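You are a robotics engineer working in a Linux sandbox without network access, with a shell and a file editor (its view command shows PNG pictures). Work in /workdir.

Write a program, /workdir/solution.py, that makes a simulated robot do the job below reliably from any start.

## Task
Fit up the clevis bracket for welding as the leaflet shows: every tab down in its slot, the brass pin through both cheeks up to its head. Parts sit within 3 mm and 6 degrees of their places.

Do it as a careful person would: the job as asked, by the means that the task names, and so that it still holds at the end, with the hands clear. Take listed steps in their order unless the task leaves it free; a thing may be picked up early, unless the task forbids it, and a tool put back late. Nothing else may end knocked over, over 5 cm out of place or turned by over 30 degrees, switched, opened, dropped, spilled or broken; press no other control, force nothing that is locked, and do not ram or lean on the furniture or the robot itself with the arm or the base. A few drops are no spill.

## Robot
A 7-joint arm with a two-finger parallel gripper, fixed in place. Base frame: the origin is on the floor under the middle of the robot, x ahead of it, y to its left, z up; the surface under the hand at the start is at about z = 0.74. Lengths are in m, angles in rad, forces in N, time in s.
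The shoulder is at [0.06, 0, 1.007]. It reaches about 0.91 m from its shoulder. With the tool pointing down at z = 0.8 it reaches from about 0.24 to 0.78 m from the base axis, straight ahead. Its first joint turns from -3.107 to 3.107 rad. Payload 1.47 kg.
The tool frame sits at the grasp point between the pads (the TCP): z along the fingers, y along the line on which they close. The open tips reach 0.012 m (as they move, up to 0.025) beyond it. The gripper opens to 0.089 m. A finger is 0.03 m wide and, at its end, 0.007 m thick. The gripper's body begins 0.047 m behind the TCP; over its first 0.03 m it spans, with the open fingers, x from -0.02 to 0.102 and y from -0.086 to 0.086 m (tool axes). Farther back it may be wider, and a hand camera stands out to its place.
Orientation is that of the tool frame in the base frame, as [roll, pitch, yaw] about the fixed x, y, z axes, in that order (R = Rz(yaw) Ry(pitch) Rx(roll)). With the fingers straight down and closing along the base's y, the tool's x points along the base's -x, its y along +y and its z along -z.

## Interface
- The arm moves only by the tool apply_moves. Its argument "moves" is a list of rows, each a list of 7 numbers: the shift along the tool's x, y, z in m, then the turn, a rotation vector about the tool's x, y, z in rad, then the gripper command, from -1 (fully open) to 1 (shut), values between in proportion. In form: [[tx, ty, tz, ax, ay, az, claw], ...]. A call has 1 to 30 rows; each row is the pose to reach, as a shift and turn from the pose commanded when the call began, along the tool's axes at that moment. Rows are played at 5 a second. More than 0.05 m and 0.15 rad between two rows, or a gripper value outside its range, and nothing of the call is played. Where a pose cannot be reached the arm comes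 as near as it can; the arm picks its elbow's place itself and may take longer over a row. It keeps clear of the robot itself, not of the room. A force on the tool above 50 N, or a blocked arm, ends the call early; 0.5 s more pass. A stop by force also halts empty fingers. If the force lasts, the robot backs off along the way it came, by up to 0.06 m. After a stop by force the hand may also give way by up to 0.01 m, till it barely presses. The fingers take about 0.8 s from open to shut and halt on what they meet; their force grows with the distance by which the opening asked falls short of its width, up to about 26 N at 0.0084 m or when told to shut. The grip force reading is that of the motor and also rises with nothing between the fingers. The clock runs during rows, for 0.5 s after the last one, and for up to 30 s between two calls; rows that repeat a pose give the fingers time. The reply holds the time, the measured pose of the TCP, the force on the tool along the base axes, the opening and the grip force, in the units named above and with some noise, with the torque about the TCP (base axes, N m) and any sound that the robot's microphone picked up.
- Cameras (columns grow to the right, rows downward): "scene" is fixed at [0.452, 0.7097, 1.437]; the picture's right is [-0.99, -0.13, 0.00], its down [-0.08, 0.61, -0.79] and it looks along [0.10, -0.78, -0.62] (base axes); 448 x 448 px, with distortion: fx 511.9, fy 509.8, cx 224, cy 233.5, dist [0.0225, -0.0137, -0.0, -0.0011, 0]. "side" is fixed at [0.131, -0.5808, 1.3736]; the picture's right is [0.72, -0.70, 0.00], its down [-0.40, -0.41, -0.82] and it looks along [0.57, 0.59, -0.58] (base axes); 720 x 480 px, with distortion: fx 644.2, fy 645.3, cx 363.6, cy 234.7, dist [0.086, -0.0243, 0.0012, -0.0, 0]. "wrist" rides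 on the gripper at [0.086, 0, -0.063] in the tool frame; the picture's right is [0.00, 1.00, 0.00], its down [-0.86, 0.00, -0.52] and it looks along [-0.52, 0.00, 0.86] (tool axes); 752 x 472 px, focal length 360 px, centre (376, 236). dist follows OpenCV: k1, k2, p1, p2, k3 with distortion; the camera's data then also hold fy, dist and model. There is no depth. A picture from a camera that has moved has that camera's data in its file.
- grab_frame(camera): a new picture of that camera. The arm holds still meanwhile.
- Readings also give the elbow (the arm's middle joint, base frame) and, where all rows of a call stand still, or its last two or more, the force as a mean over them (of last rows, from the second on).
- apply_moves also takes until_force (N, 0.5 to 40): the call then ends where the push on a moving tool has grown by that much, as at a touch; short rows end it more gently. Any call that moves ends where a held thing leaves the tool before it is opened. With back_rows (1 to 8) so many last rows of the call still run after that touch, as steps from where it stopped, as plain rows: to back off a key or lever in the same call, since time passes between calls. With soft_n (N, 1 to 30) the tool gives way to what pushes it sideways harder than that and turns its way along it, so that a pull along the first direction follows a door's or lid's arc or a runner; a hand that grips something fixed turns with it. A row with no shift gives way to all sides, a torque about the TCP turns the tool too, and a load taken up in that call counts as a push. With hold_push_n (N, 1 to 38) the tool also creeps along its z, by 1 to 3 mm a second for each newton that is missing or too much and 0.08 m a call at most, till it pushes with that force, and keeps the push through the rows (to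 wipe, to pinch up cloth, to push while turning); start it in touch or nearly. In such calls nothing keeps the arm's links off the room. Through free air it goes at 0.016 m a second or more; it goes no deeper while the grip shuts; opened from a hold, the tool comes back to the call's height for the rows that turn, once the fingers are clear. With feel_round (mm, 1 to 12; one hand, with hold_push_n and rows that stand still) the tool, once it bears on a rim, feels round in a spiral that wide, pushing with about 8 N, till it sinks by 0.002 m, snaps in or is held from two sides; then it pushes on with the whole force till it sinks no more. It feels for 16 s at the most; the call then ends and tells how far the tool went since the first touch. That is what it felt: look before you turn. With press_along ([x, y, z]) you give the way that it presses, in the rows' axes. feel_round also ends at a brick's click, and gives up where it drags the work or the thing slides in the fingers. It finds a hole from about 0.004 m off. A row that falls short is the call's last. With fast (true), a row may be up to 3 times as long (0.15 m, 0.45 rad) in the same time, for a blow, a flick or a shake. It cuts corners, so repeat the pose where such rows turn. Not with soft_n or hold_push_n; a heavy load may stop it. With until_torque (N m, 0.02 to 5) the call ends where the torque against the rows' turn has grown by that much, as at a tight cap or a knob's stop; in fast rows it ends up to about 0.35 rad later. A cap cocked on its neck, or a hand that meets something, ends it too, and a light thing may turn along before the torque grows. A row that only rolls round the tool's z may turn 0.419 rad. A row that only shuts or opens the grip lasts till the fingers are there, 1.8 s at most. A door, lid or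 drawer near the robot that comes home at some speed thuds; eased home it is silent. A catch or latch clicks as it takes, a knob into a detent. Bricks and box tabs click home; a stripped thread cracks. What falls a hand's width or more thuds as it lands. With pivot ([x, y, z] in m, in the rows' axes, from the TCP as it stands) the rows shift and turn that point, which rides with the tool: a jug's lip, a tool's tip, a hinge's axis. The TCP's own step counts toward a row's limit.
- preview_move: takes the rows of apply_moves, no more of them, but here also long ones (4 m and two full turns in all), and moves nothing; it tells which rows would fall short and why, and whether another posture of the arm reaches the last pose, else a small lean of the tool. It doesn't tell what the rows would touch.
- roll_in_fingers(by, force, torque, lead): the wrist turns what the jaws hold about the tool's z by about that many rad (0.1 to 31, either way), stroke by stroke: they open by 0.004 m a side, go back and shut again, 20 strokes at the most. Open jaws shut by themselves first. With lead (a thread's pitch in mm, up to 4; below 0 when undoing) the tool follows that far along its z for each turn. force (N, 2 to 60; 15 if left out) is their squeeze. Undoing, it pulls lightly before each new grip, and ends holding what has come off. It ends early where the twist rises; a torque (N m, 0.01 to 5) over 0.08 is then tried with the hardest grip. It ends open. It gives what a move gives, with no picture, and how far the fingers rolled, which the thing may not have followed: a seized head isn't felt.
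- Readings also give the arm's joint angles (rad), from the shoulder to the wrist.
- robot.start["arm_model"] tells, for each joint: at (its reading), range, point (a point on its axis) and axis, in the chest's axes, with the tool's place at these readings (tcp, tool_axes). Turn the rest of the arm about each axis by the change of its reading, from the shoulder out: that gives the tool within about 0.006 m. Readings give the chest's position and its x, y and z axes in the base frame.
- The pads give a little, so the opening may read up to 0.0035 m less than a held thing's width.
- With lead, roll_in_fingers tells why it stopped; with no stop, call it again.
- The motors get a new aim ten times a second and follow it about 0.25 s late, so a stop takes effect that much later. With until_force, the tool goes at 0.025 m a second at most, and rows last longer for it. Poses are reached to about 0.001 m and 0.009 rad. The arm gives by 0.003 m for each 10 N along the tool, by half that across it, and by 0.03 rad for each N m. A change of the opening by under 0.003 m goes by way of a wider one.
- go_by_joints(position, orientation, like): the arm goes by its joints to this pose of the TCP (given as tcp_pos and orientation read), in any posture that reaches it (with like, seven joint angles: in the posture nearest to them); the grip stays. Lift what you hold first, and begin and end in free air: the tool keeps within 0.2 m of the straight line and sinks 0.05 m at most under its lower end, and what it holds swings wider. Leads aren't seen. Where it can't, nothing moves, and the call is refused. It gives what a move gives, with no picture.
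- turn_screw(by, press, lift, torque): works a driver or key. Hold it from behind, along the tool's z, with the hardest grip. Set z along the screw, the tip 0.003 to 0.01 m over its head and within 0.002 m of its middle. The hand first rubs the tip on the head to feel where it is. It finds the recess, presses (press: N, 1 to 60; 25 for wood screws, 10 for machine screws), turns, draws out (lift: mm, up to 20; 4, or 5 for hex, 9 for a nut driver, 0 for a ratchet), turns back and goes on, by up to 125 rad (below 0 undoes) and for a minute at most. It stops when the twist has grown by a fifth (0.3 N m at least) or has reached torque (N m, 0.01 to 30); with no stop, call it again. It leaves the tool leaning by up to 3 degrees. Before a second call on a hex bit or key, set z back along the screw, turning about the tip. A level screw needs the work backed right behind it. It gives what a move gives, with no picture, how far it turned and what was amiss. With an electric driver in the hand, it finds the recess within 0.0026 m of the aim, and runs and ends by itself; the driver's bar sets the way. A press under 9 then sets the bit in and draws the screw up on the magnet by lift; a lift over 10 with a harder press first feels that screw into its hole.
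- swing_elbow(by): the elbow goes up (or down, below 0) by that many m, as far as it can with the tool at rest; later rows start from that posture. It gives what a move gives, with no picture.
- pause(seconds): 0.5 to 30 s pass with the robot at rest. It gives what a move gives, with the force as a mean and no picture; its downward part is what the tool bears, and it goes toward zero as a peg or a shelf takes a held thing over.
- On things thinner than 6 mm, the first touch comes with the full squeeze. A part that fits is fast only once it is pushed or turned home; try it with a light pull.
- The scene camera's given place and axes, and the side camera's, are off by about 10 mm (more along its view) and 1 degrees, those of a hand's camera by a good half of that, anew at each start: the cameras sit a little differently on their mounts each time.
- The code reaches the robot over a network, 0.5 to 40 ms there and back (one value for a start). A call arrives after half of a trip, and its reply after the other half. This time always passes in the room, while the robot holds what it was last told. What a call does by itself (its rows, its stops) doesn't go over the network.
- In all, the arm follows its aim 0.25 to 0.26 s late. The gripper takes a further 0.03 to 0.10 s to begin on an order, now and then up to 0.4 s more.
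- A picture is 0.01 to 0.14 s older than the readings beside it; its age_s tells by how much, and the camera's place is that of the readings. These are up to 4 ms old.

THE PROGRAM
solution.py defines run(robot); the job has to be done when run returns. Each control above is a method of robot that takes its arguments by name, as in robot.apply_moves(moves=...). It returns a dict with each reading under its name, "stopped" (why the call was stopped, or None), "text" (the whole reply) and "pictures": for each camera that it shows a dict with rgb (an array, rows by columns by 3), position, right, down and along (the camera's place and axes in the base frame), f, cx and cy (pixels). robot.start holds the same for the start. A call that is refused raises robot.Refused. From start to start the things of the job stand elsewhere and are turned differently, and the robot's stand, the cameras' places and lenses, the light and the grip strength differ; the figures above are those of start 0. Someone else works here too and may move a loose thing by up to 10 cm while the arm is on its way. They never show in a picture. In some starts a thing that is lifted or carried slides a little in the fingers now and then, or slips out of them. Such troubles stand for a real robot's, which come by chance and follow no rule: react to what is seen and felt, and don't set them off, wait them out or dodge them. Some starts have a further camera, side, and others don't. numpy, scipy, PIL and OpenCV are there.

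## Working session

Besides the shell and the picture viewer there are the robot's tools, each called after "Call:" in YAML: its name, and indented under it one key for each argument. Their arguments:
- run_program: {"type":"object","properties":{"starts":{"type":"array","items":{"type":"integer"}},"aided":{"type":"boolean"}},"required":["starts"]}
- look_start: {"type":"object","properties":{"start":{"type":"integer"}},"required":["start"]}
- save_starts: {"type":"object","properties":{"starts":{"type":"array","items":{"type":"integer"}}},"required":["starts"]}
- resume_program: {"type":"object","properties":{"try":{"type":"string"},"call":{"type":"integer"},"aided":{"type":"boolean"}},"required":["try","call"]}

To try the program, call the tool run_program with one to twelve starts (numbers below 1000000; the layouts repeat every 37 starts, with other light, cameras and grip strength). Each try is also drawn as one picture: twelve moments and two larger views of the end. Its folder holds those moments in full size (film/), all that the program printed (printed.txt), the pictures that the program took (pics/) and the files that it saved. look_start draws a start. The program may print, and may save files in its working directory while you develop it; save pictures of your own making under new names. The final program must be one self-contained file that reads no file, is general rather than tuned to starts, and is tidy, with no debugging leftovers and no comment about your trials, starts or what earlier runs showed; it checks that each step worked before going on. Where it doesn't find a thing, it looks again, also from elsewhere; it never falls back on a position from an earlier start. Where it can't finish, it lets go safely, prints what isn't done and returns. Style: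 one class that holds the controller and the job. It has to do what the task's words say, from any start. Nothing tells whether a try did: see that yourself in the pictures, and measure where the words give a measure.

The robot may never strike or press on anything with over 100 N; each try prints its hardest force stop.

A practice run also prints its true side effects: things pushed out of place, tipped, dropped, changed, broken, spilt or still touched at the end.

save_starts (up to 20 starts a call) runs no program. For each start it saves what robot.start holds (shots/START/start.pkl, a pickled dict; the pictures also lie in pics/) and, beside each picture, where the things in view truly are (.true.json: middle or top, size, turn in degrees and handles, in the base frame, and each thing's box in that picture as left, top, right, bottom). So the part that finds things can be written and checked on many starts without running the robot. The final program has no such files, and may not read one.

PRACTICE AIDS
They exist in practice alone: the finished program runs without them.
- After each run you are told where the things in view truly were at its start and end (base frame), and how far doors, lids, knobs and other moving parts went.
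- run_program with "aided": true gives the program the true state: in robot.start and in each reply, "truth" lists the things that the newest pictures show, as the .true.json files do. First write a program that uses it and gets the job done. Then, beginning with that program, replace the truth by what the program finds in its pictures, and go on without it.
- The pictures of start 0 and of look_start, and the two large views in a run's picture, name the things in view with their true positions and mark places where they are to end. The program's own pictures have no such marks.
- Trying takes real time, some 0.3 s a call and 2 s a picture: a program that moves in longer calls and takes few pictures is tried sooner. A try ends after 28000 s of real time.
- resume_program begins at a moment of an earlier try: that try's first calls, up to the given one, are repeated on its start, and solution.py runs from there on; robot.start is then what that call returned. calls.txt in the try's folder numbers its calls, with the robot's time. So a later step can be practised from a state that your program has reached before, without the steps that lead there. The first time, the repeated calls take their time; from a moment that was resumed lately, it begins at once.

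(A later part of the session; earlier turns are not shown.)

```bash
cd /workdir && cat build.sh && wc -l src/*.py && cat src/a_geometry.py
```

```text
#!/bin/bash
cd /workdir
cat src/a_geometry.py src/b_vision.py src/c_job.py > solution.py
for f in "$@"; do cat src/$f.py >> solution.py; done
python3 -c "import ast;ast.parse(open('/workdir/solution.py').read())" && wc -l solution.py
  277 src/a_geometry.py
  329 src/b_vision.py
  583 src/c_job.py
   18 src/x_drop.py
    8 src/x_nudge.py
    9 src/x_settle.py
   95 src/z_dev.py
 1319 total
"""Fits up the clevis bracket: the web, both cheeks, four gussets, then the pin.

Everything is found with the wrist camera, by matching the edges of the drawn parts to its pictures.
Poses are 4 x 4 matrices in the robot's base frame. Lengths are in metres, those of drawings in mm.
"""
from collections import Counter
from contextlib import suppress
from functools import lru_cache
from itertools import product
from types import SimpleNamespace as Record

import cv2
import numpy as np
from numpy.linalg import inv, norm
from scipy.ndimage import map_coordinates
from scipy.optimize import least_squares
from scipy.spatial import ConvexHull, cKDTree
from scipy.spatial.transform import Rotation

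MM = 0.001
X, Y, Z = np.eye(3)


# Geometry

def frame(turn=(0, 0, 0), at=(0, 0, 0)):
    """The pose, or the poses, of these rotation vectors and positions."""
    turn, at = np.broadcast_arrays(np.asarray(turn, float), np.asarray(at, float))
    pose = np.zeros(at.shape[:-1] + (4, 4))
    pose[..., :3, :3] = Rotation.from_rotvec(turn.reshape(-1, 3).copy()).as_matrix().reshape(at.shape + (3,))
    pose[..., :3, 3] = at
    pose[..., 3, 3] = 1
    return pose


def apply(pose, points):
    return points @ np.swapaxes(pose[..., :3, :3], -1, -2) + pose[..., None, :3, 3]


def unit(vectors):
    return vectors / np.maximum(norm(vectors, axis=-1, keepdims=True), 1e-12)


def arc(x, y, radius, start, end, count):
    return [(x + radius * np.cos(a), y + radius * np.sin(a)) for a in np.radians(np.linspace(start, end, count))]


def box(*spans):
    return np.array(list(product(*spans)), float)


def planes(points):
    """The faces of the convex body round the points, as rows of normal and offset."""
    return np.unique(ConvexHull(points).equations.round(7), axis=0)


def outside(points, faces):
    """How far the points are outside a convex body, at least."""
    return (points @ faces[:, :3].T + faces[:, 3]).max(-1)


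def edges(rings, marks, spacing):
    """Samples of the edges of a body lofted through rings, and of the loops marked on its end faces."""
    along, across = np.roll(rings, -1, 1) - rings, np.diff(rings, axis=0)
    sides = unit(np.cross(along[:-1] + along[1:], across))
    cap = np.broadcast_to(unit(across.sum((0, 1))), rings[:1].shape)
    faces = np.concatenate([-cap, sides, cap])
    groups = [(rings, along, faces[:-1], faces[1:]), (rings[:-1], across, sides, np.roll(sides, 1, 1))]
    for loop, side in marks:
        normal = np.broadcast_to(side * cap[0, 0], loop.shape)
        groups.append((loop, np.roll(loop, -1, 0) - loop, normal, normal))
    start, span, left, right = (np.concatenate([g[k].reshape(-1, 3) for g in groups]) for k in range(4))
    count = np.maximum(1, np.round(norm(span, axis=1) / spacing)).astype(int)
    share = np.concatenate([(np.arange(n) + 0.5) / n for n in count])[:, None]
    start, step, span, left, right = (np.repeat(a, count, 0) for a in (start, span / count[:, None], span, left, right))
    bend = (left * right).sum(1)
    crease = np.where(bend > 0.9999, 1.0, np.where(bend < 0.8, 0.5, 0.0))
    keep = (norm(step, axis=1) > 0.2 * spacing) & ((np.cross(left, right) * step).sum(1) < 1e-9)
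    fields = dict(at=start + share * span, step=step, left=left, right=right, crease=crease)
    return Record(**{name: value[keep].astype(np.float32) for name, value in fields.items()})


def solid(name, rings, marks=(), inner=(), colour="steel", **more):
    corners = rings.reshape(-1, 3)
    return Record(name=name, coarse=edges(rings, marks, 9 * MM), fine=edges(rings, marks, 2.5 * MM),
                  corners=corners[ConvexHull(corners).vertices], faces=planes(corners), inner=inner,
                  colour=colour, radius=norm(corners, axis=1).max(), **more)


# The drawings

def plate(name, outline, thick, middle, inner, depth, pinches, holes=()):
    """A tabbed plate. Its x runs along the slot, y through the plate and z up, from its centre of mass.

    The fingers reach over its faces by depth, or hold it by its rim between one of the pairs of points in pinches.
    """
    def spatial(loop, y):
        return np.insert(np.subtract(loop, middle), 1, y, axis=1) * MM

    rings = np.array([spatial(outline, thick / 2), spatial(outline, -thick / 2)])
    marks = [(spatial(hole, -side * thick / 2), side) for hole in holes for side in (-1, 1)]
    return solid(name, rings, marks, spatial(inner, 0), thick=thick * MM, foot=spatial([(0, 0)], 0)[0],
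                 depth=depth * MM, pinches=[spatial(pair, 0) for pair in pinches])


def pin(profile, middle):
    """The pin. Its x runs from the head to the point, from its centre of mass."""
    circle = np.array(arc(0, 0, 1, 10, 350, 18))
    rings = np.array([np.insert(radius * circle, 0, x - middle, axis=1) for x, radius in profile]) * MM
    inner = np.outer(np.linspace(5, 85, 9) - middle, X) * MM
    return solid("pin", rings, (), inner, "brass", thick=2 * np.max(profile, axis=0)[1] * MM, foot=rings[-1].mean(0))


def base_plate(slots):
    """The slotted plate, from the middle of its top."""
    outline = sum((arc(x * 50, y * 70, 5, a, a + 90, 4)
                   for x, y, a in ((1, 1, 0), (-1, 1, 90), (-1, -1, 180), (1, -1, 270))), [])
    rings = np.array([np.insert(outline, 2, z, axis=1) for z in (-10, 0)]) * MM
    rims = [np.array([(x - a, y - b, 0), (x + a, y - b, 0), (x + a, y + b, 0), (x - a, y + b, 0)]) * MM
            for x, y, a, b in slots]
    return solid("base plate", rings, [(rim, 1) for rim in rims], box((-40, 0, 40), (-35, 10, 35), (0,)) * MM)


TAB = 9 * MM
WEB = plate("web", [(-8.75, 0), (8.75, 0), (8.75, 9), (13.5, 9), (17.5, 13), (17.5, 41), (-17.5, 41), (-17.5, 13),
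                    (-13.5, 9), (-8.75, 9)],
            6, (0, 23), box((-12, 0, 12), (17, 36)), 26, [[(-17.5, 20), (17.5, 20)], [(0, 0), (0, 41)]])
CHEEK = plate("cheek", [(-42, 9), (-33.75, 9), (-33.75, 0), (-14.25, 0), (-14.25, 9), (14.25, 9), (14.25, 0),
                        (33.75, 0), (33.75, 9), (42, 9), (42, 31), *arc(0, 59, 24, 28, 152, 9), (-42, 31)],
              8, (0, 35.5), [*box((-35, 0, 35), (16, 30)), (-17, 52), (17, 52), (0, 76)], 33, [[(-42, 20), (42, 20)]],
              holes=[arc(0, 59, 8.5, 0, 330, 12)])
GUSSET = plate("gusset", [(-8.75, 0), (8.75, 0), (8.75, 9), (16.5, 9), (16.5, 15.8), (-9.9, 43), (-19.5, 43),
                          (-19.5, 13), (-15.5, 9), (-8.75, 9)],
               6, (-4.5, 20), [(-14, 17), (-14, 27), (-14, 38), (-2, 15), (-3, 27), (10, 14)], 27,
               [[(-19.5, 13.5), (16.5, 13.5)], [(-9, 0), (-9, 43)], [(-13.5, 6.1), (6.8, 25.8)]])
PIN = pin([(0, 11), (1, 12), (19, 12), (20, 11), (20, 8), (89, 8), (96, 5)], 38)
BASE = base_plate([(0, 0, 3.1, 9.1)] + [(x * 24, y * 22, 10.1, 4.1) for x, y in box((-1, 1), (-1, 1))]
                  + [(x * 28, y * 45.5, 3.1, 9.1) for x, y in box((-1, 1), (-1, 1))])


# The hand

OPEN = 0.089
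CAMERA = np.array([0.086, 0, -0.063])
SHOULDER = np.array([0.06, 0, 1.007])


def fingertip(width):
    """How far the fingertips reach beyond the TCP at an opening."""
    return np.interp(width, (0.015, 0.03, 0.045, 0.06, 0.075, 0.084, 0.089), (25.1, 24.9, 23.7, 21.3, 17.5, 14.3, 12.3)) * MM


def hand_boxes(width):
    """The hand in the tool frame, as boxes given by their spans along x, y and z. The fingers come first."""
    gap, tip = width / 2 / MM, fingertip(width) / MM
    finger = [((-15, 15), (gap, gap + 7), (tip - 17, tip)), ((-15, 15), (gap, gap + 14), (tip - 36, tip - 17)),
              ((-16, 16), (gap, gap + 23), (tip - 56, tip - 36)), ((-10, 10), (gap, 54 + 0.72 * gap), (-90, tip - 54))]
    rest = [((-22, 24), (-52, 52), (-90, -47)), ((-36, 36), (-50, 50), (-250, -100)),
            ((-56, -35), (-16, 16), (-125, -81)), ((72, 106), (-25, 25), (-100, -56))]
    return np.array([(x, (side * y[0], side * y[1]), z) for x, y, z in finger for side in (-1, 1)] + rest) * MM


@lru_cache(maxsize=None)
def hand_points(width):
    """Points along the edges of the hand's boxes, in the tool frame."""
    points = []
    for index, spans in enumerate(hand_boxes(width)):
        for axis, (low, high) in enumerate(spans):
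            line = np.linspace(low, high, int(abs(high - low) / (4 * MM if index < 4 else 9 * MM)) + 2)
            points.append(box(*spans[:axis], line, *spans[axis + 1:]))
    return np.unique(np.concatenate(points), axis=0)


def tool_pose(aims):
    """The tool's poses for aims, which are x, y, z, the yaw, and the lean from straight down about x and y."""
    aims = np.asarray(aims, float)
    return frame(aims[..., 4:] @ (X, Y), aims[..., :3]) @ frame(Z * aims[..., 3:4]) @ frame(Y * np.pi)


def aim_of(poses, yaw=None):
    """The aims for poses of the tool. The yaw is within the wrist's range, or is the given one's near neighbour."""
    up = -poses[..., :3, 2]
    lean = unit(np.cross(Z, up)) * np.arccos(up[..., 2:].clip(-1, 1))
    x, y = np.split(-(frame(-lean) @ poses)[..., :2, 0], 2, axis=-1)
    aims = np.concatenate([poses[..., :3, 3], np.arctan2(y, x), lean[..., :2]], -1)
    off = yaw - aims[3] if yaw is not None and np.cos(yaw - aims[3]) > 0.9 else wrist(aims)[1]
    aims[..., 3] += 2 * np.pi * np.round(off / (2 * np.pi))
    return aims


def bearing(positions):
    return np.arctan2(positions[..., 1], positions[..., 0] - SHOULDER[0])


def wrist(aims):
    """Roughly how far the wrist is bent away from the forearm for aims near the bench, and its last joint's angle."""
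    sine, cosine = np.sin(bearing(aims)), np.cos(bearing(aims))
    bend = 0.5 - aims[..., 4] * sine + aims[..., 5] * cosine
    sideways = aims[..., 4] * cosine + aims[..., 5] * sine
    return bend, np.pi + bearing(aims) - np.arctan2(sideways, bend) - aims[..., 3]


def within_reach(poses):
    arm = poses[..., :3, 3] - 0.247 * poses[..., :3, 2] - SHOULDER
    radius = norm(arm[..., :2], axis=-1)
    return (np.hypot(radius - 0.076, arm[..., 2]) < 0.636) & (radius > 0.25)


def reachable(aim):
    """The aim, drawn in toward the robot as far as its reach demands."""
    aims = aim - np.outer(np.linspace(0, 0.3, 101), np.r_[unit(aim[:2] - SHOULDER[:2]), 0, 0, 0, 0])
    return aims[within_reach(tool_pose(aims)).argmax()]


def between(stops, step):
    """Aims along straight lines through the stops, from the first one on, at most step metres apart."""
    lines = []
    for start, end in zip(stops, stops[1:]):
        count = int(max(norm(end[:3] - start[:3]) / step, norm(end[3:] - start[3:]) / 0.12)) + 1
        lines.append(np.linspace(start, end, count + 1)[1:])
    return np.concatenate(lines)


# Grasps

def grasp(tip, approach, closing, width, spare, cost):
    """The tool's pose on a part for fingertips at tip. spare is how much wider the fingers open to get there."""
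    pose = frame(at=tip - approach * fingertip(width))
    pose[:3, :3] = np.c_[np.cross(closing, approach), closing, approach]
    return Record(pose=pose, width=width, opening=min(width + spare, OPEN), cost=cost)


def face_grasps(shape):
    """Grasps of a plate by its faces, or of the pin by its head, best with its shaft under the camera."""
    if shape is PIN:
        head = shape.corners[:, 0].min() + 1.5 * MM
        for roll, side, deep in product((0, -0.3, 0.3, -0.6, 0.6), (-1, 1), (13, 9, 5)):
            _, closing, up = frame(X * roll)[:3, :3].T
            yield grasp(X * head - up * deep * MM, -up, side * closing, shape.thick, 0.016, 0.15 * (13 - deep) + 3 * (side > 0))
        return
    angles = np.r_[np.linspace(-0.24, 0.24, 13), np.linspace(0.35, 2 * np.pi - 0.35, 29)]
    for angle, side, aside, short in product(angles, (-1, 1), np.linspace(-10, 10, 9), (0, 4, 8, 12)):
        across, _, up = frame(Y * angle)[:3, :3].T
        tip = up * ((shape.corners @ up).max() - shape.depth + short * MM) + across * aside * MM
        yield grasp(tip, -up, side * Y, shape.thick, 0.018, 0.05 * abs(aside) + 0.2 * short)


def rim_grasps(shape):
    """Grasps of a plate by its rim, with the fingers coming down to just short of the face on which it may lie."""
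    for (one, other), face, side in product(getattr(shape, "pinches", ()), (-1, 1), (-1, 1)):
        closing = side * unit(other - one)
        low = (one + other) / 2 - face * Y * (shape.thick / 2 - 0.8 * MM)
        for degrees in (0, -20, 20, -45, 45, -55, 55, -65, 65, -90, 90):
            approach = frame(closing * np.radians(degrees))[:3, :3] @ (-face * Y)
            across = np.cross(closing, approach)
            for aside in [15 * np.sign(face * across[1])] if degrees else (0, -9, 9):
                yield grasp(low + across * aside * MM, approach, closing, norm(other - one), 0.012, 1 + 0.03 * abs(aside))


def twins(shape):
    """The turns that leave a part as it was."""
    if shape is PIN:
        return frame(np.outer((0, -0.3, 0.3, -0.6, 0.6), X))
    return frame(np.outer((0,) if shape is GUSSET else (0, np.pi), Z))


def effort(poses):
    """How awkward the tool's poses are for the arm: infinite where it can't or shouldn't go."""
    aims = aim_of(poses)
    lean, (bend, twist) = norm(aims[:, 4:], axis=1), wrist(aims)
    fit = within_reach(poses) & (lean < 1.2) & (bend > 0.15) & (bend < 1.1) & (np.abs(poses[:, 2, 1]) < 0.8)
    return np.where(fit, 3 * lean + 0.05 * abs(twist) + 10 * np.maximum(abs(twist) + 0.2 * lean - 2.9, 0), np.inf)


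def way_out(pose):
    """The direction in which open fingers leave a part: as near to straight up as the jaws' plane allows."""
    return unit(Z - pose[2, 1] * pose[:3, 1])
```

```bash
cd /workdir && cat src/b_vision.py
```

```text
# Seeing

DIRECTIONS = 12


def log_colours(rgb):
    return np.log(cv2.GaussianBlur(rgb.astype(np.float32), (0, 0), 1.0) + 6)


def colour_maps(rgb, wood):
    """How much each pixel looks like steel, brass, the red jig and any fixture, judged against the bench top's wood."""
    colours = log_colours(rgb) - wood
    red, green, blue = np.moveaxis(colours, -1, 0)
    wooden = np.ptp(colours[::4, ::4], axis=2) < 0.06
    dark = np.median(green[::4, ::4][wooden] if wooden.mean() > 0.03 else green) - green
    jig = (red - green - 0.25) / 0.15
    maps = dict(steel=(blue - red + 0.3 * np.clip(dark - 0.2, 0, 0.8) - 0.07) / 0.1,
                brass=np.minimum((green - blue - 0.2) / 0.2, 1 - jig), jig=jig, fixture=(red - blue - 0.06) / 0.1)
    return {name: np.uint8(255 * np.clip(value, 0, 1)) for name, value in maps.items()}


def edge_points(rgb, near):
    """The edge points of a picture within the mask near, to a fraction of a pixel, and their normals' angles."""
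    smooth = cv2.GaussianBlur(rgb.astype(np.float32), (0, 0), 0.9)
    gx, gy = (cv2.Scharr(smooth, cv2.CV_32F, *way) / 32 for way in ((1, 0), (0, 1)))
    a, b, c = (gx * gx - gy * gy).mean(2), 2 * (gx * gy).mean(2), (gx * gx + gy * gy).mean(2)
    strength = np.sqrt((c + np.hypot(a, b)) / 2)
    row, column = np.nonzero(near & (strength > 2.0 * np.median(strength)))
    angle = np.arctan2(b[row, column], a[row, column]) / 2
    pixel, normal = np.c_[column, row], np.c_[np.cos(angle), np.sin(angle)]
    behind, before, here, after, ahead = (
        map_coordinates(strength, (pixel + k * normal).T[::-1], order=1, mode="nearest") for k in (-3, -1, 0, 1, 3))
    peak = (here >= before) & (here > after) & (here > 1.6 * np.minimum(behind, ahead))
    shift = (before - after)[peak] / (2 * (before - 2 * here + after)[peak])
    return pixel[peak] + shift[:, None] * normal[peak], angle[peak]


def signature(pixels, angles):
    return np.c_[pixels, 2.5 * np.cos(2 * angles), 2.5 * np.sin(2 * angles)]


def project(view, points):
    local = apply(inv(view.camera), points)
    return view.focal * local[..., :2] / np.maximum(local[..., 2:], 0.01) + view.centre


def lookup(image, column, row):
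    """The image's values at these pixels. Those outside of it take the value of its border."""
    column, row = (np.asarray(a, np.float32) for a in (column, row))
    rows = (a.reshape(-1, a.shape[-1]) for a in (column, row))
    return cv2.remap(image, *rows, cv2.INTER_NEAREST, borderMode=cv2.BORDER_REPLICATE).reshape(column.shape)


def shows(view, point):
    return bool(lookup(view.free, *project(view, point[None]).T)[0])


def outline(view, shape, samples, poses):
    """Column, row, normal's angle and visible length of a shape's edge samples in a view, for each pose."""
    local = (inv(view.camera) @ poses).astype(np.float32)
    turn, shift = local[:, :3, :3], local[:, :3, 3:]
    at = (turn.reshape(-1, 3) @ samples.at.T).reshape(len(poses), 3, -1) + shift
    step = (turn.reshape(-1, 3) @ samples.step.T).reshape(at.shape)
    eye = -(turn * shift).sum(1)
    left, right = (eye @ side.T > (side * samples.at).sum(1) for side in (samples.left, samples.right))
    weight = (left ^ right) + (left & right) * samples.crease * (shape is not PIN)
    if shape in (WEB, CHEEK, GUSSET):
        weight[np.ix_(poses[:, 2, 2] > 0.95, samples.at[:, 2] < shape.foot[2] + 0.9 * TAB)] = 0
    depth = np.maximum(at[:, 2], 0.01)
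    x, y = at[:, 0] / depth, at[:, 1] / depth
    dx, dy = step[:, 0] - x * step[:, 2], step[:, 1] - y * step[:, 2]
    length, angle = cv2.cartToPolar(-dy, dx)
    return view.focal * x + float(view.centre[0]), view.focal * y + float(view.centre[1]), angle, weight * length


def hidden(points, eye, bodies):
    """Which points lie behind one of the convex bodies, each given by its faces."""
    covered = np.zeros(len(points), bool)
    for faces in bodies:
        height = faces[:, :3] @ eye + faces[:, 3]
        slope = (points - eye) @ faces[:, :3].T
        crossing = -height / np.where(np.abs(slope) < 1e-9, 1e-9, slope)
        enter = np.where(slope < 0, crossing, 0).max(1)
        covered |= enter < np.where(slope >= 0, crossing, np.inf).min(1).clip(max=0.99)
    return covered


def body(thing):
    return thing.shape.faces @ inv(thing.pose)


def visible(view, shape, pose, others):
    """Which fine edge samples of a shape the view shows, with their pixels, normals' angles and lengths."""
    column, row, angle, length = (a[0] for a in outline(view, shape, shape.fine, pose[None]))
    shown = np.flatnonzero((length > 0) & (lookup(view.free, column, row) > 0))
    shown = shown[~hidden(apply(pose, shape.fine.at[shown]), view.camera[:3, 3], [body(o) for o in others])]
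    return shown, np.c_[column, row][shown], angle[shown], length[shown]


def match(view, shape, pose, others, reach):
    """Pairs a shape's visible edge samples with the picture's edge points that are within reach pixels."""
    shown, pixels, angles, lengths = visible(view, shape, pose, others)
    gap, nearest = view.tree.query(signature(pixels, angles))
    normals = np.c_[np.cos(angles), np.sin(angles)]
    near = gap < reach
    return Record(at=shape.fine.at[shown][near], target=view.points[nearest[near]], normal=normals[near],
                  weight=np.sqrt(lengths[near] / (2.5 * MM)), found=lengths[near].sum(), shown=lengths.sum())


def misfit(view, pose, pairs):
    return ((project(view, apply(pose, pairs.at)) - pairs.target) * pairs.normal).sum(-1) * pairs.weight


def support(views, shape, pose, others):
    """The share of a shape's visible edges that the pictures bear out."""
    pairs = [match(view, shape, pose, others, 1.5) for view in views]
    return sum(p.found for p in pairs) / max(sum(p.shown for p in pairs), shape.radius * len(views))


def refine(views, shape, pose, others, doubt=(0.1, 0.1, 0.1, 0.004, 0.004, 0.004), pivot=None):
    """The pose near the given one that fits best. doubt is how far it may be off, in the pivot's turns and shifts."""
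    def changed(changes):
        return pivot @ frame(*np.split(changes * doubt, 2, axis=-1)) @ inv(pivot) @ pose

    pivot = pose if pivot is None else pivot
    change = np.zeros(6)
    for reach in (4, 3, 2.5, 2, 1.5, 1.5):
        poses = changed(change + np.r_[np.zeros((1, 6)), 0.01 * np.eye(6)])
        errors = np.hstack([misfit(view, poses, match(view, shape, poses[0], others, reach)) for view in views])
        slope = (errors[1:] - errors[0]) / 0.01
        trusted = slope / (1 + (errors[0] / (0.25 * reach)) ** 2)
        change -= np.linalg.solve(trusted @ slope.T + np.eye(6), trusted @ errors[0] + change)
    return changed(change)


def edge_distances(view, others):
    """For each direction and pixel, the distance to an edge point that no known thing explains, in quarter pixels."""
    fresh = np.ones(len(view.points), bool)
    for other in others:
        _, pixels, angles, _ = visible(view, other.shape, other.pose, [o for o in others if o is not other])
        if len(pixels):
            nearest = cKDTree(signature(pixels, angles)).query(view.tree.data, distance_upper_bound=8)[1]
            near = np.flatnonzero(nearest < len(pixels))
            across = np.c_[np.cos(angles), np.sin(angles)][nearest[near]]
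            aside = np.abs(((view.points[near] - pixels[nearest[near]]) * across).sum(1))
            fresh[near[(aside < 1.5) & (np.cos(2 * (view.angles[near] - angles[nearest[near]])) > 0.6)]] = False
    maps = []
    for direction in np.arange(DIRECTIONS) * np.pi / DIRECTIONS:
        column, row = np.round(view.points[fresh & (np.cos(2 * (view.angles - direction)) > 0.8)]).astype(int).T
        blank = np.ones(view.free.shape, np.uint8)
        blank[row.clip(0, len(blank) - 1), column.clip(0, blank.shape[1] - 1)] = 0
        distance = np.minimum(4 * cv2.distanceTransform(blank, cv2.DIST_L2, 3).clip(max=100), 254)
        maps.append(np.where(view.free, distance, 255).astype(np.uint8))
    return np.concatenate(maps)


def tint(view, colour, points):
    """1 where the view shows that colour at the points, -1 where it shows another, and 0 where it can't tell."""
    column, row = np.moveaxis(project(view, points), -1, 0)
    return (lookup(view.colours[colour], column, row) / 127.5 - 1) * lookup(view.free, column, row)


def tinted(views, shape, poses):
    """For each pose, how many of the views bear out the shape's colour, less those that speak against it."""
    batches = [apply(poses[first:first + 5000], shape.inner) for first in range(0, len(poses), 5000)]
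    return np.concatenate([sum(tint(view, shape.colour, points).mean(1) for view in views) for points in batches])


def merit(views, distances, shape, poses, blur):
    """How well each pose agrees with the views' edges, taken to be blur metres wide, and with their colours."""
    scores = 0.4 * np.minimum(tinted(views, shape, poses), 0.7 * len(views))
    for view, maps in zip(views, distances):
        width = max(0.9, blur * view.focal / norm(poses[0, :3, 3] - view.camera[:3, 3]))
        worth = np.append(np.exp(-0.5 * (np.arange(255) / 4 / width) ** 2) - 0.35, 0).astype(np.float32)
        for first in range(0, len(poses), 400):
            column, row, angle, length = outline(view, shape, shape.coarse, poses[first:first + 400])
            direction = np.rint(angle * (DIRECTIONS / np.pi))
            direction -= DIRECTIONS * np.floor((direction + 0.5) / DIRECTIONS)
            distance = lookup(maps, column, row.clip(0, len(view.free) - 1) + direction * len(view.free))
            scores[first:first + 400] += (cv2.LUT(distance, worth) * length).sum(1) / (6 * shape.radius)
    return scores


def search(views, shape, seeds, others, random, count=4):
    """The best fitting poses that the seeds lead to, distinct from each other."""
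    distances = [edge_distances(view, others) for view in views]
    poses = seeds[np.argsort(-merit(views, distances, shape, seeds, 2.5 * MM))]
    for keep, blur in ((600, 2.5), (400, 2), (250, 2), (150, 1.5), (100, 1.2), (60, 1), (40, 0.8), (30, 0.6)):
        poses = poses[:keep]
        steps = random.normal(size=(len(poses), 16, 6)) * blur * MM * random.uniform(0.3, 1, (len(poses), 16, 1))
        steps[:, 0] = 0
        tried = poses[:, None] @ frame(steps[..., :3] * 1.5 / shape.radius, steps[..., 3:])
        scores = merit(views, distances, shape, tried.reshape(-1, 4, 4), blur * MM).reshape(len(poses), -1)
        poses = tried[np.arange(len(poses)), scores.argmax(1)][np.argsort(-scores.max(1))]
    best = []
    for pose in poses:
        if len(best) < count and all(apart(shape, pose, other) > 3 * MM for other in best):
            best.append(pose)
    return best


def apart(shape, one, other):
    """How far the corners of a shape in one pose are outside the same shape in the other pose."""
    return outside(apply(inv(other) @ one, shape.corners), shape.faces).max()


def patches(views, colour, level, share, low=(0.25, -0.62), high=(0.95, 0.66)):
    """The outlines and areas of the patches at a height that have a colour in that share of the views, largest first."""
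    cell = 2.5 * MM
    x, y = np.mgrid[low[0]:high[0]:cell, low[1]:high[1]:cell]
    tints = np.array([tint(view, colour, np.dstack([x, y, np.full(x.shape, level)])) for view in views])
    seen, against = (tints != 0).sum(0), (tints < -0.3).sum(0)
    mask = np.uint8((seen > 1) & (against <= (1 - share) * seen))
    mask = cv2.morphologyEx(mask, cv2.MORPH_CLOSE, np.ones((3, 3), np.uint8))
    contours = cv2.findContours(mask, cv2.RETR_EXTERNAL, cv2.CHAIN_APPROX_SIMPLE)[0]
    outlines = [(c[:, :, ::-1] + box((-0.5, 0.5), (-0.5, 0.5))).reshape(-1, 2) * cell + low for c in contours]
    hulls = sorted(map(ConvexHull, outlines), key=lambda hull: -hull.volume)
    return [(hull.points[hull.vertices], hull.volume) for hull in hulls]


def rectangle(polygon):
    return cv2.boxPoints(cv2.minAreaRect(np.float32(polygon / MM))).astype(float) * MM


def calibrate(close, far, rough, random):
    """The camera's true place on its mount and the base plate's pose, from close and far views of the bare plate."""
    def unpack(numbers):
        mount = frame(numbers[:3], numbers[3:6])
        for view in views:
            view.camera = view.nominal @ mount
        return mount, rough @ frame(Z * numbers[6], numbers[7:])

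    def solve(numbers, errors, scale):
        return least_squares(lambda n: np.concatenate([*errors(unpack(n)[1]), n[:6] / 0.05]), numbers,
                             loss="soft_l1", f_scale=scale, x_scale=MM).x

    views, numbers, sightings = close + far, np.zeros(10), []
    for view in close:
        seeds = rough @ frame(Z * random.normal(0, 0.04, (6000, 1)), random.normal(0, 0.012, (6000, 3)))
        pose = refine([view], BASE, search([view], BASE, seeds, [], random)[0], [])
        if support([view], BASE, pose, []) > 0.5:
            sightings.append((view, project(view, apply(pose, BASE.inner))))
    if len(sightings) < 4:
        return None
    numbers = solve(numbers, lambda base: [(project(v, apply(base, BASE.inner)) - at).ravel() for v, at in sightings], 1)
    for reach in (4, 3, 2, 1.5):
        base = unpack(numbers)[1]
        pairs = [match(view, BASE, base, [], reach) for view in views]
        numbers = solve(numbers, lambda base: [misfit(v, base, p) for v, p in zip(views, pairs)], 0.2)
    mount, base = unpack(numbers)
    return (mount, base) if support(views, BASE, base, []) > 0.7 else None


def resting_turns(shape, count, random, fallen):
    """Random orientations in which a part may rest: upright, or if it may have fallen also flat, leaning or tipped."""
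    lean, tip = np.zeros((2, count))
    if fallen and shape is PIN:
        tip = random.normal(0, 0.15, count)
    elif fallen:
        kind = random.choice(4, count, p=(0.25, 0.35, 0.25, 0.15))
        lean = np.choose(kind, (0, np.pi / 2, random.uniform(0, np.pi / 2, count), 0)) * random.choice((-1, 1), count)
        tip = np.where(kind > 0, random.uniform(-np.pi, np.pi, count), 0)
    turns = Rotation.from_euler("ZXY", np.c_[random.uniform(-np.pi, np.pi, count), lean, tip])
    return frame(turns.as_rotvec())


def best_fit(views, shape, starts, others):
    """The best of the poses that these starts are refined to, and how well the views bear it out."""
    poses = [refine(views, shape, pose, others) for pose in starts]
    if shape is PIN:
        poses = [pose @ frame(X * np.arctan2(-pose[2, 1], pose[2, 2])) for pose in poses]
    scores = [belief(views, shape, pose, others) for pose in poses]
    return poses[np.argmax(scores)], max(scores)


def settled(shape, pose, bench):
    """The pose, made exact if it is that of a plate which lies flat on the bench."""
    normal, level = pose[:3, 1] * np.sign(pose[2, 1]), bench + shape.thick / 2
    if shape is PIN or normal[2] < 0.995 or abs(pose[2, 3] - level) > 1.2 * MM:
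        return pose
    return frame(np.cross(normal, Z), (*pose[:2, 3], level)) @ frame(at=-pose[:3, 3]) @ pose


def overlaps(shape, pose, others):
    """Whether a part in this pose would be inside of another one. The brass pin may pass through the steel."""
    inner = apply(pose, shape.inner)
    return any(outside(inner, body(other)).min() < MM for other in others if other.shape.colour == shape.colour)


def belief(views, shape, pose, others):
    """From 0 to 1, how well the views bear out both the edges and the colour of a part in this pose."""
    if overlaps(shape, pose, others):
        return 0
    inner, bodies = apply(pose, shape.inner), [body(other) for other in others if other.shape.colour != shape.colour]
    tints = np.concatenate([tint(view, shape.colour, inner) * ~hidden(inner, view.camera[:3, 3], bodies) for view in views])
    wrong = (tints < 0).sum() / max((tints != 0).sum(), 1)
    return support(views, shape, pose, others) * (1 - wrong * (0.5 if shape is PIN else 1.5))


def presence(views, part, others):
    """How well the views bear out that a part is still right where it was."""
    return belief(views, part.shape, refine(views, part.shape, part.pose, others, np.repeat((0.01, 0.0005), 3)), others)


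def make_view(picture, tool, width, wood, mount):
    """A picture of the wrist camera, made ready for matching. mount is the camera's true place from its nominal one."""
    nominal = frame(Rotation.from_matrix(np.c_[picture["right"], picture["down"], picture["along"]]).as_rotvec(),
                    picture["position"])
    colours = colour_maps(picture["rgb"], wood)
    near = cv2.dilate(np.maximum(colours["steel"], colours["brass"]), np.ones((7, 7), np.uint8)) > 127
    points, angles = edge_points(picture["rgb"], near & (cv2.erode(colours["brass"], np.ones((5, 5), np.uint8)) < 127))
    view = Record(nominal=nominal, focal=float(picture["f"]), centre=np.array([picture["cx"], picture["cy"]]) - 0.5,
                  tool=tool, width=width, colours=colours, points=points, angles=angles,
                  tree=cKDTree(signature(points, angles)))
    return mounted(view, mount)


def mounted(view, mount):
    """Sets the view's camera, and masks its border and the fingers: widely while the mount isn't known."""
    view.camera = view.nominal if mount is None else view.nominal @ mount
    covered = np.zeros(view.colours["steel"].shape, np.uint8)
    for spans in hand_boxes(view.width)[:6]:
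        pixels = project(view, apply(view.tool, box(*spans)))
        cv2.fillConvexPoly(covered, cv2.convexHull(np.int32(np.round(pixels))), 1)
    free = 1 - cv2.dilate(covered, np.ones((61, 61) if mount is None else (5, 5), np.uint8))
    view.free = np.pad(free[3:-3, 3:-3], 3)
    return view
```

```bash
cd /workdir && sed -n 1,330p src/c_job.py
```

```text
# Keeping clear

def obstacle(faces, points):
    return Record(faces=faces, points=points, low=points.min(0) - 0.01, high=points.max(0) + 0.01)


def block(polygon, low, high, shear=(0, 0)):
    """The obstacle between two heights over a polygon, with its top shifted by shear."""
    corners = np.r_[np.insert(polygon, 2, low, axis=1), np.insert(polygon + shear, 2, high, axis=1)]
    return obstacle(planes(corners), corners)


def bulk(shape, pose):
    return obstacle(shape.faces @ inv(pose), apply(pose, np.r_[shape.corners, shape.coarse.at]))


def clearance(tools, width, obstacles, load=np.zeros((0, 3))):
    """How far the hand and the points of its load stay from the obstacles in these poses, up to 0.01 m."""
    cloud = apply(tools, np.r_[hand_points(round(width, 3)), load]).reshape(-1, 3)
    boxes, low, high, least = hand_boxes(width), cloud.min(0), cloud.max(0), 0.01
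    for thing in obstacles:
        if (thing.low < high).all() and (thing.high > low).all():
            least = outside(cloud[((cloud > thing.low) & (cloud < thing.high)).all(1)], thing.faces).min(initial=least)
            local = apply(inv(tools), thing.points).reshape(-1, 1, 3)
            local = local[(np.abs(local[:, 0]) < (0.12, 0.1, 0.26)).all(1) & (local[:, 0, 2] < 0.04)]
            least = (np.abs(local - boxes.mean(2)) - np.ptp(boxes, axis=2) / 2).max(2).min(initial=least)
    return least


def room(shape, pose, grip, obstacles):
    """The clearance of the open hand on its way to or from a grasp of a part in this pose."""
    tool = pose @ grip.pose
    tools = frame(at=np.outer(np.linspace(0, STAND_OFF, 4), way_out(tool))) @ tool
    return clearance(tools, grip.opening, obstacles + [bulk(shape, pose)]) if within_reach(tools).all() else -1


def space(points, obstacles):
    """How far each of the points is from the obstacles."""
    return np.min([outside(points, thing.faces) for thing in obstacles], axis=0, initial=1)


def vantage(target, yaw, back, side, height, tilt=0, roll=0):
    """The aim that puts the camera at a height over the target, that far back from it and to its side."""
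    turn = frame(Z * yaw)[:3, :3]
    aim = np.r_[0, 0, 0, yaw, turn[:2, :2] @ (roll, tilt)]
    aim[:3] = target + turn @ (-back, side, height) - tool_pose(aim)[:3, :3] @ CAMERA
    return reachable(aim)


# The job

def slot(shape, x, y, z, degrees):
    """A part's place on the base plate, from where its foot or its point belongs."""
    return Record(shape=shape, pose=frame(Z * np.radians(degrees), np.array((x, y, z)) * MM) @ frame(at=-shape.foot))


SLOTS = [slot(WEB, 0, 0, -9, 90), slot(CHEEK, 0, -22, -9, 0), slot(CHEEK, 0, 22, -9, 0),
         *(slot(GUSSET, x, side * 46, -9, side * 90) for side in (1, -1) for x in (28, -28)),
         slot(PIN, 0, 50, 49.5, 90)]
STAND_OFF = 0.045
FRONT = 0.14
APRON = 0.17


class FitUp:
    """Moves the arm, keeps track of the parts and fits them up. A step that fails raises RuntimeError."""

    def __init__(self, robot):
        self.robot = robot
        self.random = np.random.default_rng(0)
        self.bench = 0.74
        self.wood = self.mount = self.base = self.held = self.hold = None
        self.parts = [Record(shape=place.shape, pose=None, lost=True, handled=False) for place in SLOTS]
        self.fixtures, self.leaflet, self.failed = [], [], []
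        self.sweeps = 0
        self.opening = OPEN
        self.read(robot.start)
        self.aim = aim_of(self.tool)

    # Moving

    def read(self, reply):
        self.tool = frame(Rotation.from_euler("xyz", reply["orientation"]).as_rotvec(), reply["tcp_pos"])
        self.width = reply["width"]

    def follow(self, aims, **options):
        """Plays the aims as rows, and tells whether the tool got to their end."""
        for some in np.array_split(aims, (len(aims) + 21) // 22):
            steps = inv(tool_pose(self.aim)) @ tool_pose(some)
            claw = np.full(len(some), 1 - 2 * self.opening / OPEN)
            rows = np.c_[steps[:, :3, 3], Rotation.from_matrix(steps[:, :3, :3]).as_rotvec(), claw]
            reply = self.robot.apply_moves(moves=rows.tolist(), **options)
            self.read(reply)
            self.aim, reached = some[-1].copy(), aim_of(self.tool, some[-1, 3])
            astray = norm(reached[3:] - self.aim[3:]) > (0.08 if options else 0.04)
            short = astray or reply["stopped"] or "hold_push_n" in options or norm(reached[:3] - self.aim[:3]) > 0.008
            if short:
                self.aim = reached if astray else np.r_[reached[:3], self.aim[3:]]
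            if self.held:
                self.held.pose = self.tool @ inv(self.hold.pose)
                if self.width < self.hold.width / 2 or "left the tool" in (reply["stopped"] or ""):
                    part, self.held = self.held, None
                    part.lost = True
                    raise RuntimeError(f"the {part.shape.name} slipped out of the fingers")
            if short:
                return False
        return True

    def shift(self, by, force):
        """Moves the tool straight on, gently, and tells whether it got there without meeting that force."""
        return self.follow(between([self.aim, self.aim + np.r_[by, 0, 0, 0]], 0.01), until_force=force)

    def error(self, goal, point):
        """The way from where a point of the tool is to where it would be with the tool at its goal."""
        return (goal - self.tool)[:3] @ np.append(point, 1)

    def align(self, goal, point):
        """Takes out the small error with which the arm follows its aim."""
        for _ in range(3):
            error = self.error(goal, point)
            if norm(error) > 0.006:
                raise RuntimeError("the hand didn't get to where it should be")
            if norm(error * (1, 1, 0.5)) < 0.45 * MM:
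                break
            self.follow(np.tile(self.aim + np.r_[0.8 * error, 0, 0, 0], (2, 1)))

    def grip(self, opening):
        if opening != self.opening:
            self.opening = opening
            self.follow(np.tile(self.aim, (3, 1)))

    def travel(self, goal):
        """Goes up, over and down to an aim, by the lowest way that is clear of all that is known."""
        here = aim_of(self.tool, self.aim[3])
        self.aim = np.where(np.abs(here - self.aim) > np.repeat((0.003, 0.009), 3), here, self.aim)
        load, vias = np.zeros((0, 3)), [None]
        if self.held:
            load = bulk(self.held.shape, inv(self.hold.pose)).points
            load = np.r_[load, load - 0.012 * self.tool[2, :3]]
            vias += list(apply(self.base.pose, box((-FRONT,), (-FRONT, FRONT), (0,)))[:, :2])
        obstacles = self.obstacles(self.held)
        for rise, via in product(np.arange(0, 0.3, 0.015), vias):
            corners = [self.aim, goal] if via is None else [self.aim, np.r_[via, (self.aim + goal)[2:] / 2], goal]
            level = max(self.aim[2], goal[2]) + rise
            stops = [reachable(np.r_[corner[:2], level, corner[3:]]) for corner in corners]
            if clearance(tool_pose(between(stops, 0.008)), self.width, obstacles, load) > 0.008:
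                aims = between([self.aim, *stops, goal], 0.015 if self.held else 0.035)
                if not self.follow(np.r_[aims, [goal]]):
                    raise RuntimeError("the arm stopped on its way")
                return
        raise RuntimeError("no way is clear")

    def stand_by(self):
        """Brings the hand high above the near part of the bench, and the arm into its plain upright posture."""
        place = np.array([0.48, np.clip(self.aim[1], -0.25, 0.25), self.bench + 0.27])
        swing = bearing(place)
        goal = np.r_[place, np.clip(self.aim[3], swing + np.pi / 2, swing + 3 * np.pi / 2), 0, 0]
        orientation = Rotation.from_matrix(tool_pose(goal)[:3, :3]).as_euler("xyz")
        if self.base:
            with suppress(RuntimeError):
                self.travel(goal)
        if self.tool[2, 3] < place[2] - 0.05:
            self.shift(Z * (place[2] - self.tool[2, 3]), 10)
        if self.tool[2, 3] < place[2] - 0.1:
            raise RuntimeError("the hand can't rise")
        with suppress(self.robot.Refused):
            self.read(self.robot.go_by_joints(position=place.tolist(), orientation=orientation.tolist(),
                                              like=[swing, 0.1, 0, 1.8, 0, 1.3, wrist(goal)[1]]))
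            self.aim = goal

    # Looking

    def others(self, part=None):
        """The base plate and the parts whose places are known, but for this one."""
        return [self.base] + [other for other in self.parts if other is not part and not other.lost]

    def obstacles(self, part=None):
        return self.fixtures + [bulk(other.shape, other.pose) for other in self.others(part)[1:]]

    def shoot(self):
        return self.robot.grab_frame(camera="wrist")["pictures"]["wrist"], self.tool, self.width

    def look(self):
        return make_view(*self.shoot(), self.wood, self.mount)

    def tour(self, aims):
        """Views from all of the aims, beginning at the end that is nearer."""
        shots = []
        for aim in aims[::-1] if norm(aims[-1] - self.aim) < norm(aims[0] - self.aim) else aims:
            self.travel(aim)
            self.grip(OPEN)
            shots.append(self.shoot())
        if self.wood is None:
            self.wood = np.median([log_colours(picture["rgb"][:260:3, 200:550:3]) for picture, _, _ in shots], (0, 1, 2))
        return [make_view(*shot, self.wood, self.mount) for shot in shots]

    def sweep(self):
        """Views of the whole bench, each time with the hand turned the other way round."""
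        self.sweeps += 1
        yaw = np.pi / 2 if self.sweeps % 2 else 3 * np.pi / 2
        return self.tour([reachable(np.array([0.5 + 0.1 * (k % 2), y, self.bench + 0.3, yaw, 0, 0]))
                          for k, y in enumerate(np.linspace(-0.42, 0.42, 8))])

    def look_at(self, pose, wide=False):
        """Views of a place from several sides."""
        target = np.r_[pose[:2, 3], self.bench]
        stands = [(0.5, 0.10, 0.02, 0.215), (0.5, 0.03, 0.11, 0.215), (1.5, 0.10, -0.02, 0.215)]
        if wide:
            stands = [(0.5, 0.15, 0, 0.27), (0.5, 0.06, 0.1, 0.27), (1, 0.08, 0, 0.27), (1.5, 0.15, -0.03, 0.27)]
        return self.tour([vantage(target, bearing(target) + turn * np.pi, *rest) for turn, *rest in stands])

    def set_up(self):
        """Finds the jig, measures the camera's mount and the base plate, and maps the bench and the parts."""
        self.wood = None
        survey = self.sweep()
        jigs = [polygon for polygon, area in patches(survey, "jig", self.bench + 0.008, 0.3) if 0.01 < area < 0.04]
        if not jigs:
            raise RuntimeError("the jig wasn't found")
        corners = rectangle(jigs[0])
        length = max(np.diff(corners[:3], axis=0), key=norm)
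        rough = frame(Z * np.arctan(-length[0] / length[1]), np.r_[corners.mean(0), self.bench + 0.018])
        stands = [(0.25, 0, 0.05, 0.3, 0), (0.5, 0.06, -0.08, 0, 0.3), (0.75, -0.05, 0, 0.55, 0), (1, 0.06, 0.07, 0, 0),
                  (1.25, 0.06, -0.07, 0, 0), (1.5, 0, 0.06, 0.3, -0.3), (1.75, -0.05, 0.05, 0.55, 0)]
        close = self.tour([vantage(rough[:3, 3], turn * np.pi, back, side, 0.2, *lean) for turn, back, side, *lean in stands])
        measured = calibrate(close, [view for view in survey if shows(view, rough[:3, 3])], rough, self.random)
        if measured is None:
            raise RuntimeError("the base plate wasn't found on the jig")
        self.mount, self.base = measured[0], Record(shape=BASE, pose=measured[1])
        self.bench = self.base.pose[2, 3] - 0.018
        survey = [mounted(view, self.mount) for view in survey]
        self.map_fixtures(survey)
        self.identify(survey)

    def map_fixtures(self, survey):
        """Notes the bench, the racks and the leaflet. What parts rest on is taken a little low, to get at them."""
        floor, middle = self.bench - 1.7 * MM, self.base.pose[:2, 3]
        self.fixtures = [block(box((0, 1.2), (-1, 1)), 0, floor),
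                         block(apply(self.base.pose, BASE.corners)[:, :2], floor, floor + 0.018)]
        self.fixtures += [block(rectangle(polygon), floor, floor + 0.011)
                          for polygon, area in patches(survey, "fixture", self.bench + 0.011, 0.35) if area > 5e-4]
        behind = patches(survey, "steel", self.bench, 1, middle + (0.1, -0.35), middle + (0.5, 0.35))
        self.leaflet = [block(polygon, floor, floor + 0.27, (0.17, 0)) for polygon, area in behind if area > 0.01]
        self.fixtures += self.leaflet

    def spots(self, survey, colour, level):
        """The outlines of the patches on the bench that may be a part which isn't known yet."""
        low, high = self.base.pose[:2, 3] + [(-0.25, -0.45), (0.2, 0.45)]
        known = np.array([other.pose[:2, 3] for other in self.others()])
        return [polygon for polygon, area in patches(survey, colour, self.bench + level, 1, low, high)
                if 5e-5 < area < 0.008 and norm(known - polygon.mean(0), axis=1).min() > 0.025
                and space(np.r_[polygon.mean(0), self.bench], self.leaflet) > 0.02]

    def locate(self, views, shape, low, high, fallen):
        """The best pose of a part between the corners low and high but off the leaflet, and how well it shows."""
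        turns = resting_turns(shape, 3000, self.random, fallen)
        drop = apply(turns, shape.corners)[..., 2].min(1)
        count = int(np.clip(np.prod(high - low) * (2e7 if fallen else 3e6), 1e4, 6e5))
        which = self.random.integers(len(turns), size=count)
        raised = self.random.uniform(-0.001, np.where(self.random.random(count) < 0.2 * fallen, 0.06, 0.02))
        middles = np.c_[self.random.uniform(low, high, (count, 2)), self.bench - drop[which] + raised]
        likely = np.concatenate([(sum(tint(view, shape.colour, some) for view in views) > 0.4 * len(views))
                                 & (space(some, self.leaflet) > 0.02) for some in np.array_split(middles, 30)])
        seeds = frame(at=middles[likely]) @ turns[which[likely]]
        if len(seeds):
            seeds = seeds[tinted(views, shape, seeds) > 0.3 * len(views)][:200000]
        if not len(seeds):
            return None, 0
        return best_fit(views, shape, search(views, shape, seeds, self.others(), self.random), self.others())

    def identify(self, survey):
        """Gives each part the pose of a patch that it fits best."""
        finds = []
        for colour, shapes in (("steel", (WEB, CHEEK, GUSSET)), ("brass", (PIN,))):
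            for polygon in self.spots(survey, colour, 0.025):
                middle = np.r_[polygon.mean(0), self.bench + 0.025]
                views = sorted((view for view in survey if shows(view, middle)),
                               key=lambda view: norm(view.camera[:3, 3] - middle))[:3]
                span = polygon.min(0) - 0.005, polygon.max(0) + 0.005
                fits = [(*self.locate(views, shape, *span, fallen=False), shape) for shape in shapes if views]
                finds += sorted(fits, key=lambda fit: fit[1])[-1:]
        for pose, score, shape in sorted(finds, key=lambda fit: -fit[1]):
            part = next((part for part in self.parts if part.lost and part.shape is shape), None)
            if part and score > 0.4 and not overlaps(shape, pose, self.others()):
                part.pose, part.lost = pose, False

    def confirm(self, part, views):
        """Measures a part near to where it is thought to be, and tells whether the views show it there."""
        shape, others = part.shape, self.others(part)
        seeds = part.pose @ frame(self.random.normal(0, 0.08, (3000, 3)), self.random.normal(0, 0.004, (3000, 3)))
        pose, score = best_fit(views, shape, [part.pose, *search(views, shape, seeds, others, self.random, 2)], others)
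        shown = score > (0.35 if shape is PIN else 0.5)
        if shown:
            part.pose = settled(shape, pose, self.bench)
        return shown

    def places(self, part):
        """Where to look for a lost part: round its last place, on the base plate, then wherever something lies."""
        last = self.base.pose if part.pose is None else part.pose
        yield last
        if norm(last[:2, 3] - self.base.pose[:2, 3]) > 0.05:
            yield self.base.pose
        survey = self.sweep()
        middles = [polygon.mean(0) for level in (0.025, 0.005) for polygon in self.spots(survey, part.shape.colour, level)]
        for middle in sorted(middles, key=lambda middle: norm(middle - last[:2, 3]))[:4]:
            yield frame(at=np.r_[middle, self.bench])

    def find(self, part):
        """Measures a part's pose from close by. If it isn't where it was, it is searched for, fallen or not."""
        if not part.lost and self.confirm(part, self.look_at(part.pose)):
            return
        part.lost, last = True, part.pose
        for place in self.places(part):
            span = place[:2, 3] - 0.12, place[:2, 3] + 0.12
            pose, score = self.locate(self.look_at(place, wide=True), part.shape, *span, fallen=True)
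            if score > 0.3:
                part.pose = pose
                if self.confirm(part, self.look_at(pose)):
                    part.lost = False
                    return
                part.pose = last
        raise RuntimeError(f"the {part.shape.name} wasn't found")

    def has_slid(self, part):
        """Looks at the part between the fingers. If it has slid, the hold is corrected."""
        view, shape, others = self.look(), part.shape, self.others(part)
        pads = self.tool @ frame(at=Z * (fingertip(self.width) - 0.01))
        doubt = (0.003, 0.1 if shape is PIN else 0.005, 0.005, 0.001, 0.0005, 0.002)
        slides = frame(at=np.outer(np.linspace(1.5, -21, 16) * MM, way_out(self.tool)))
```

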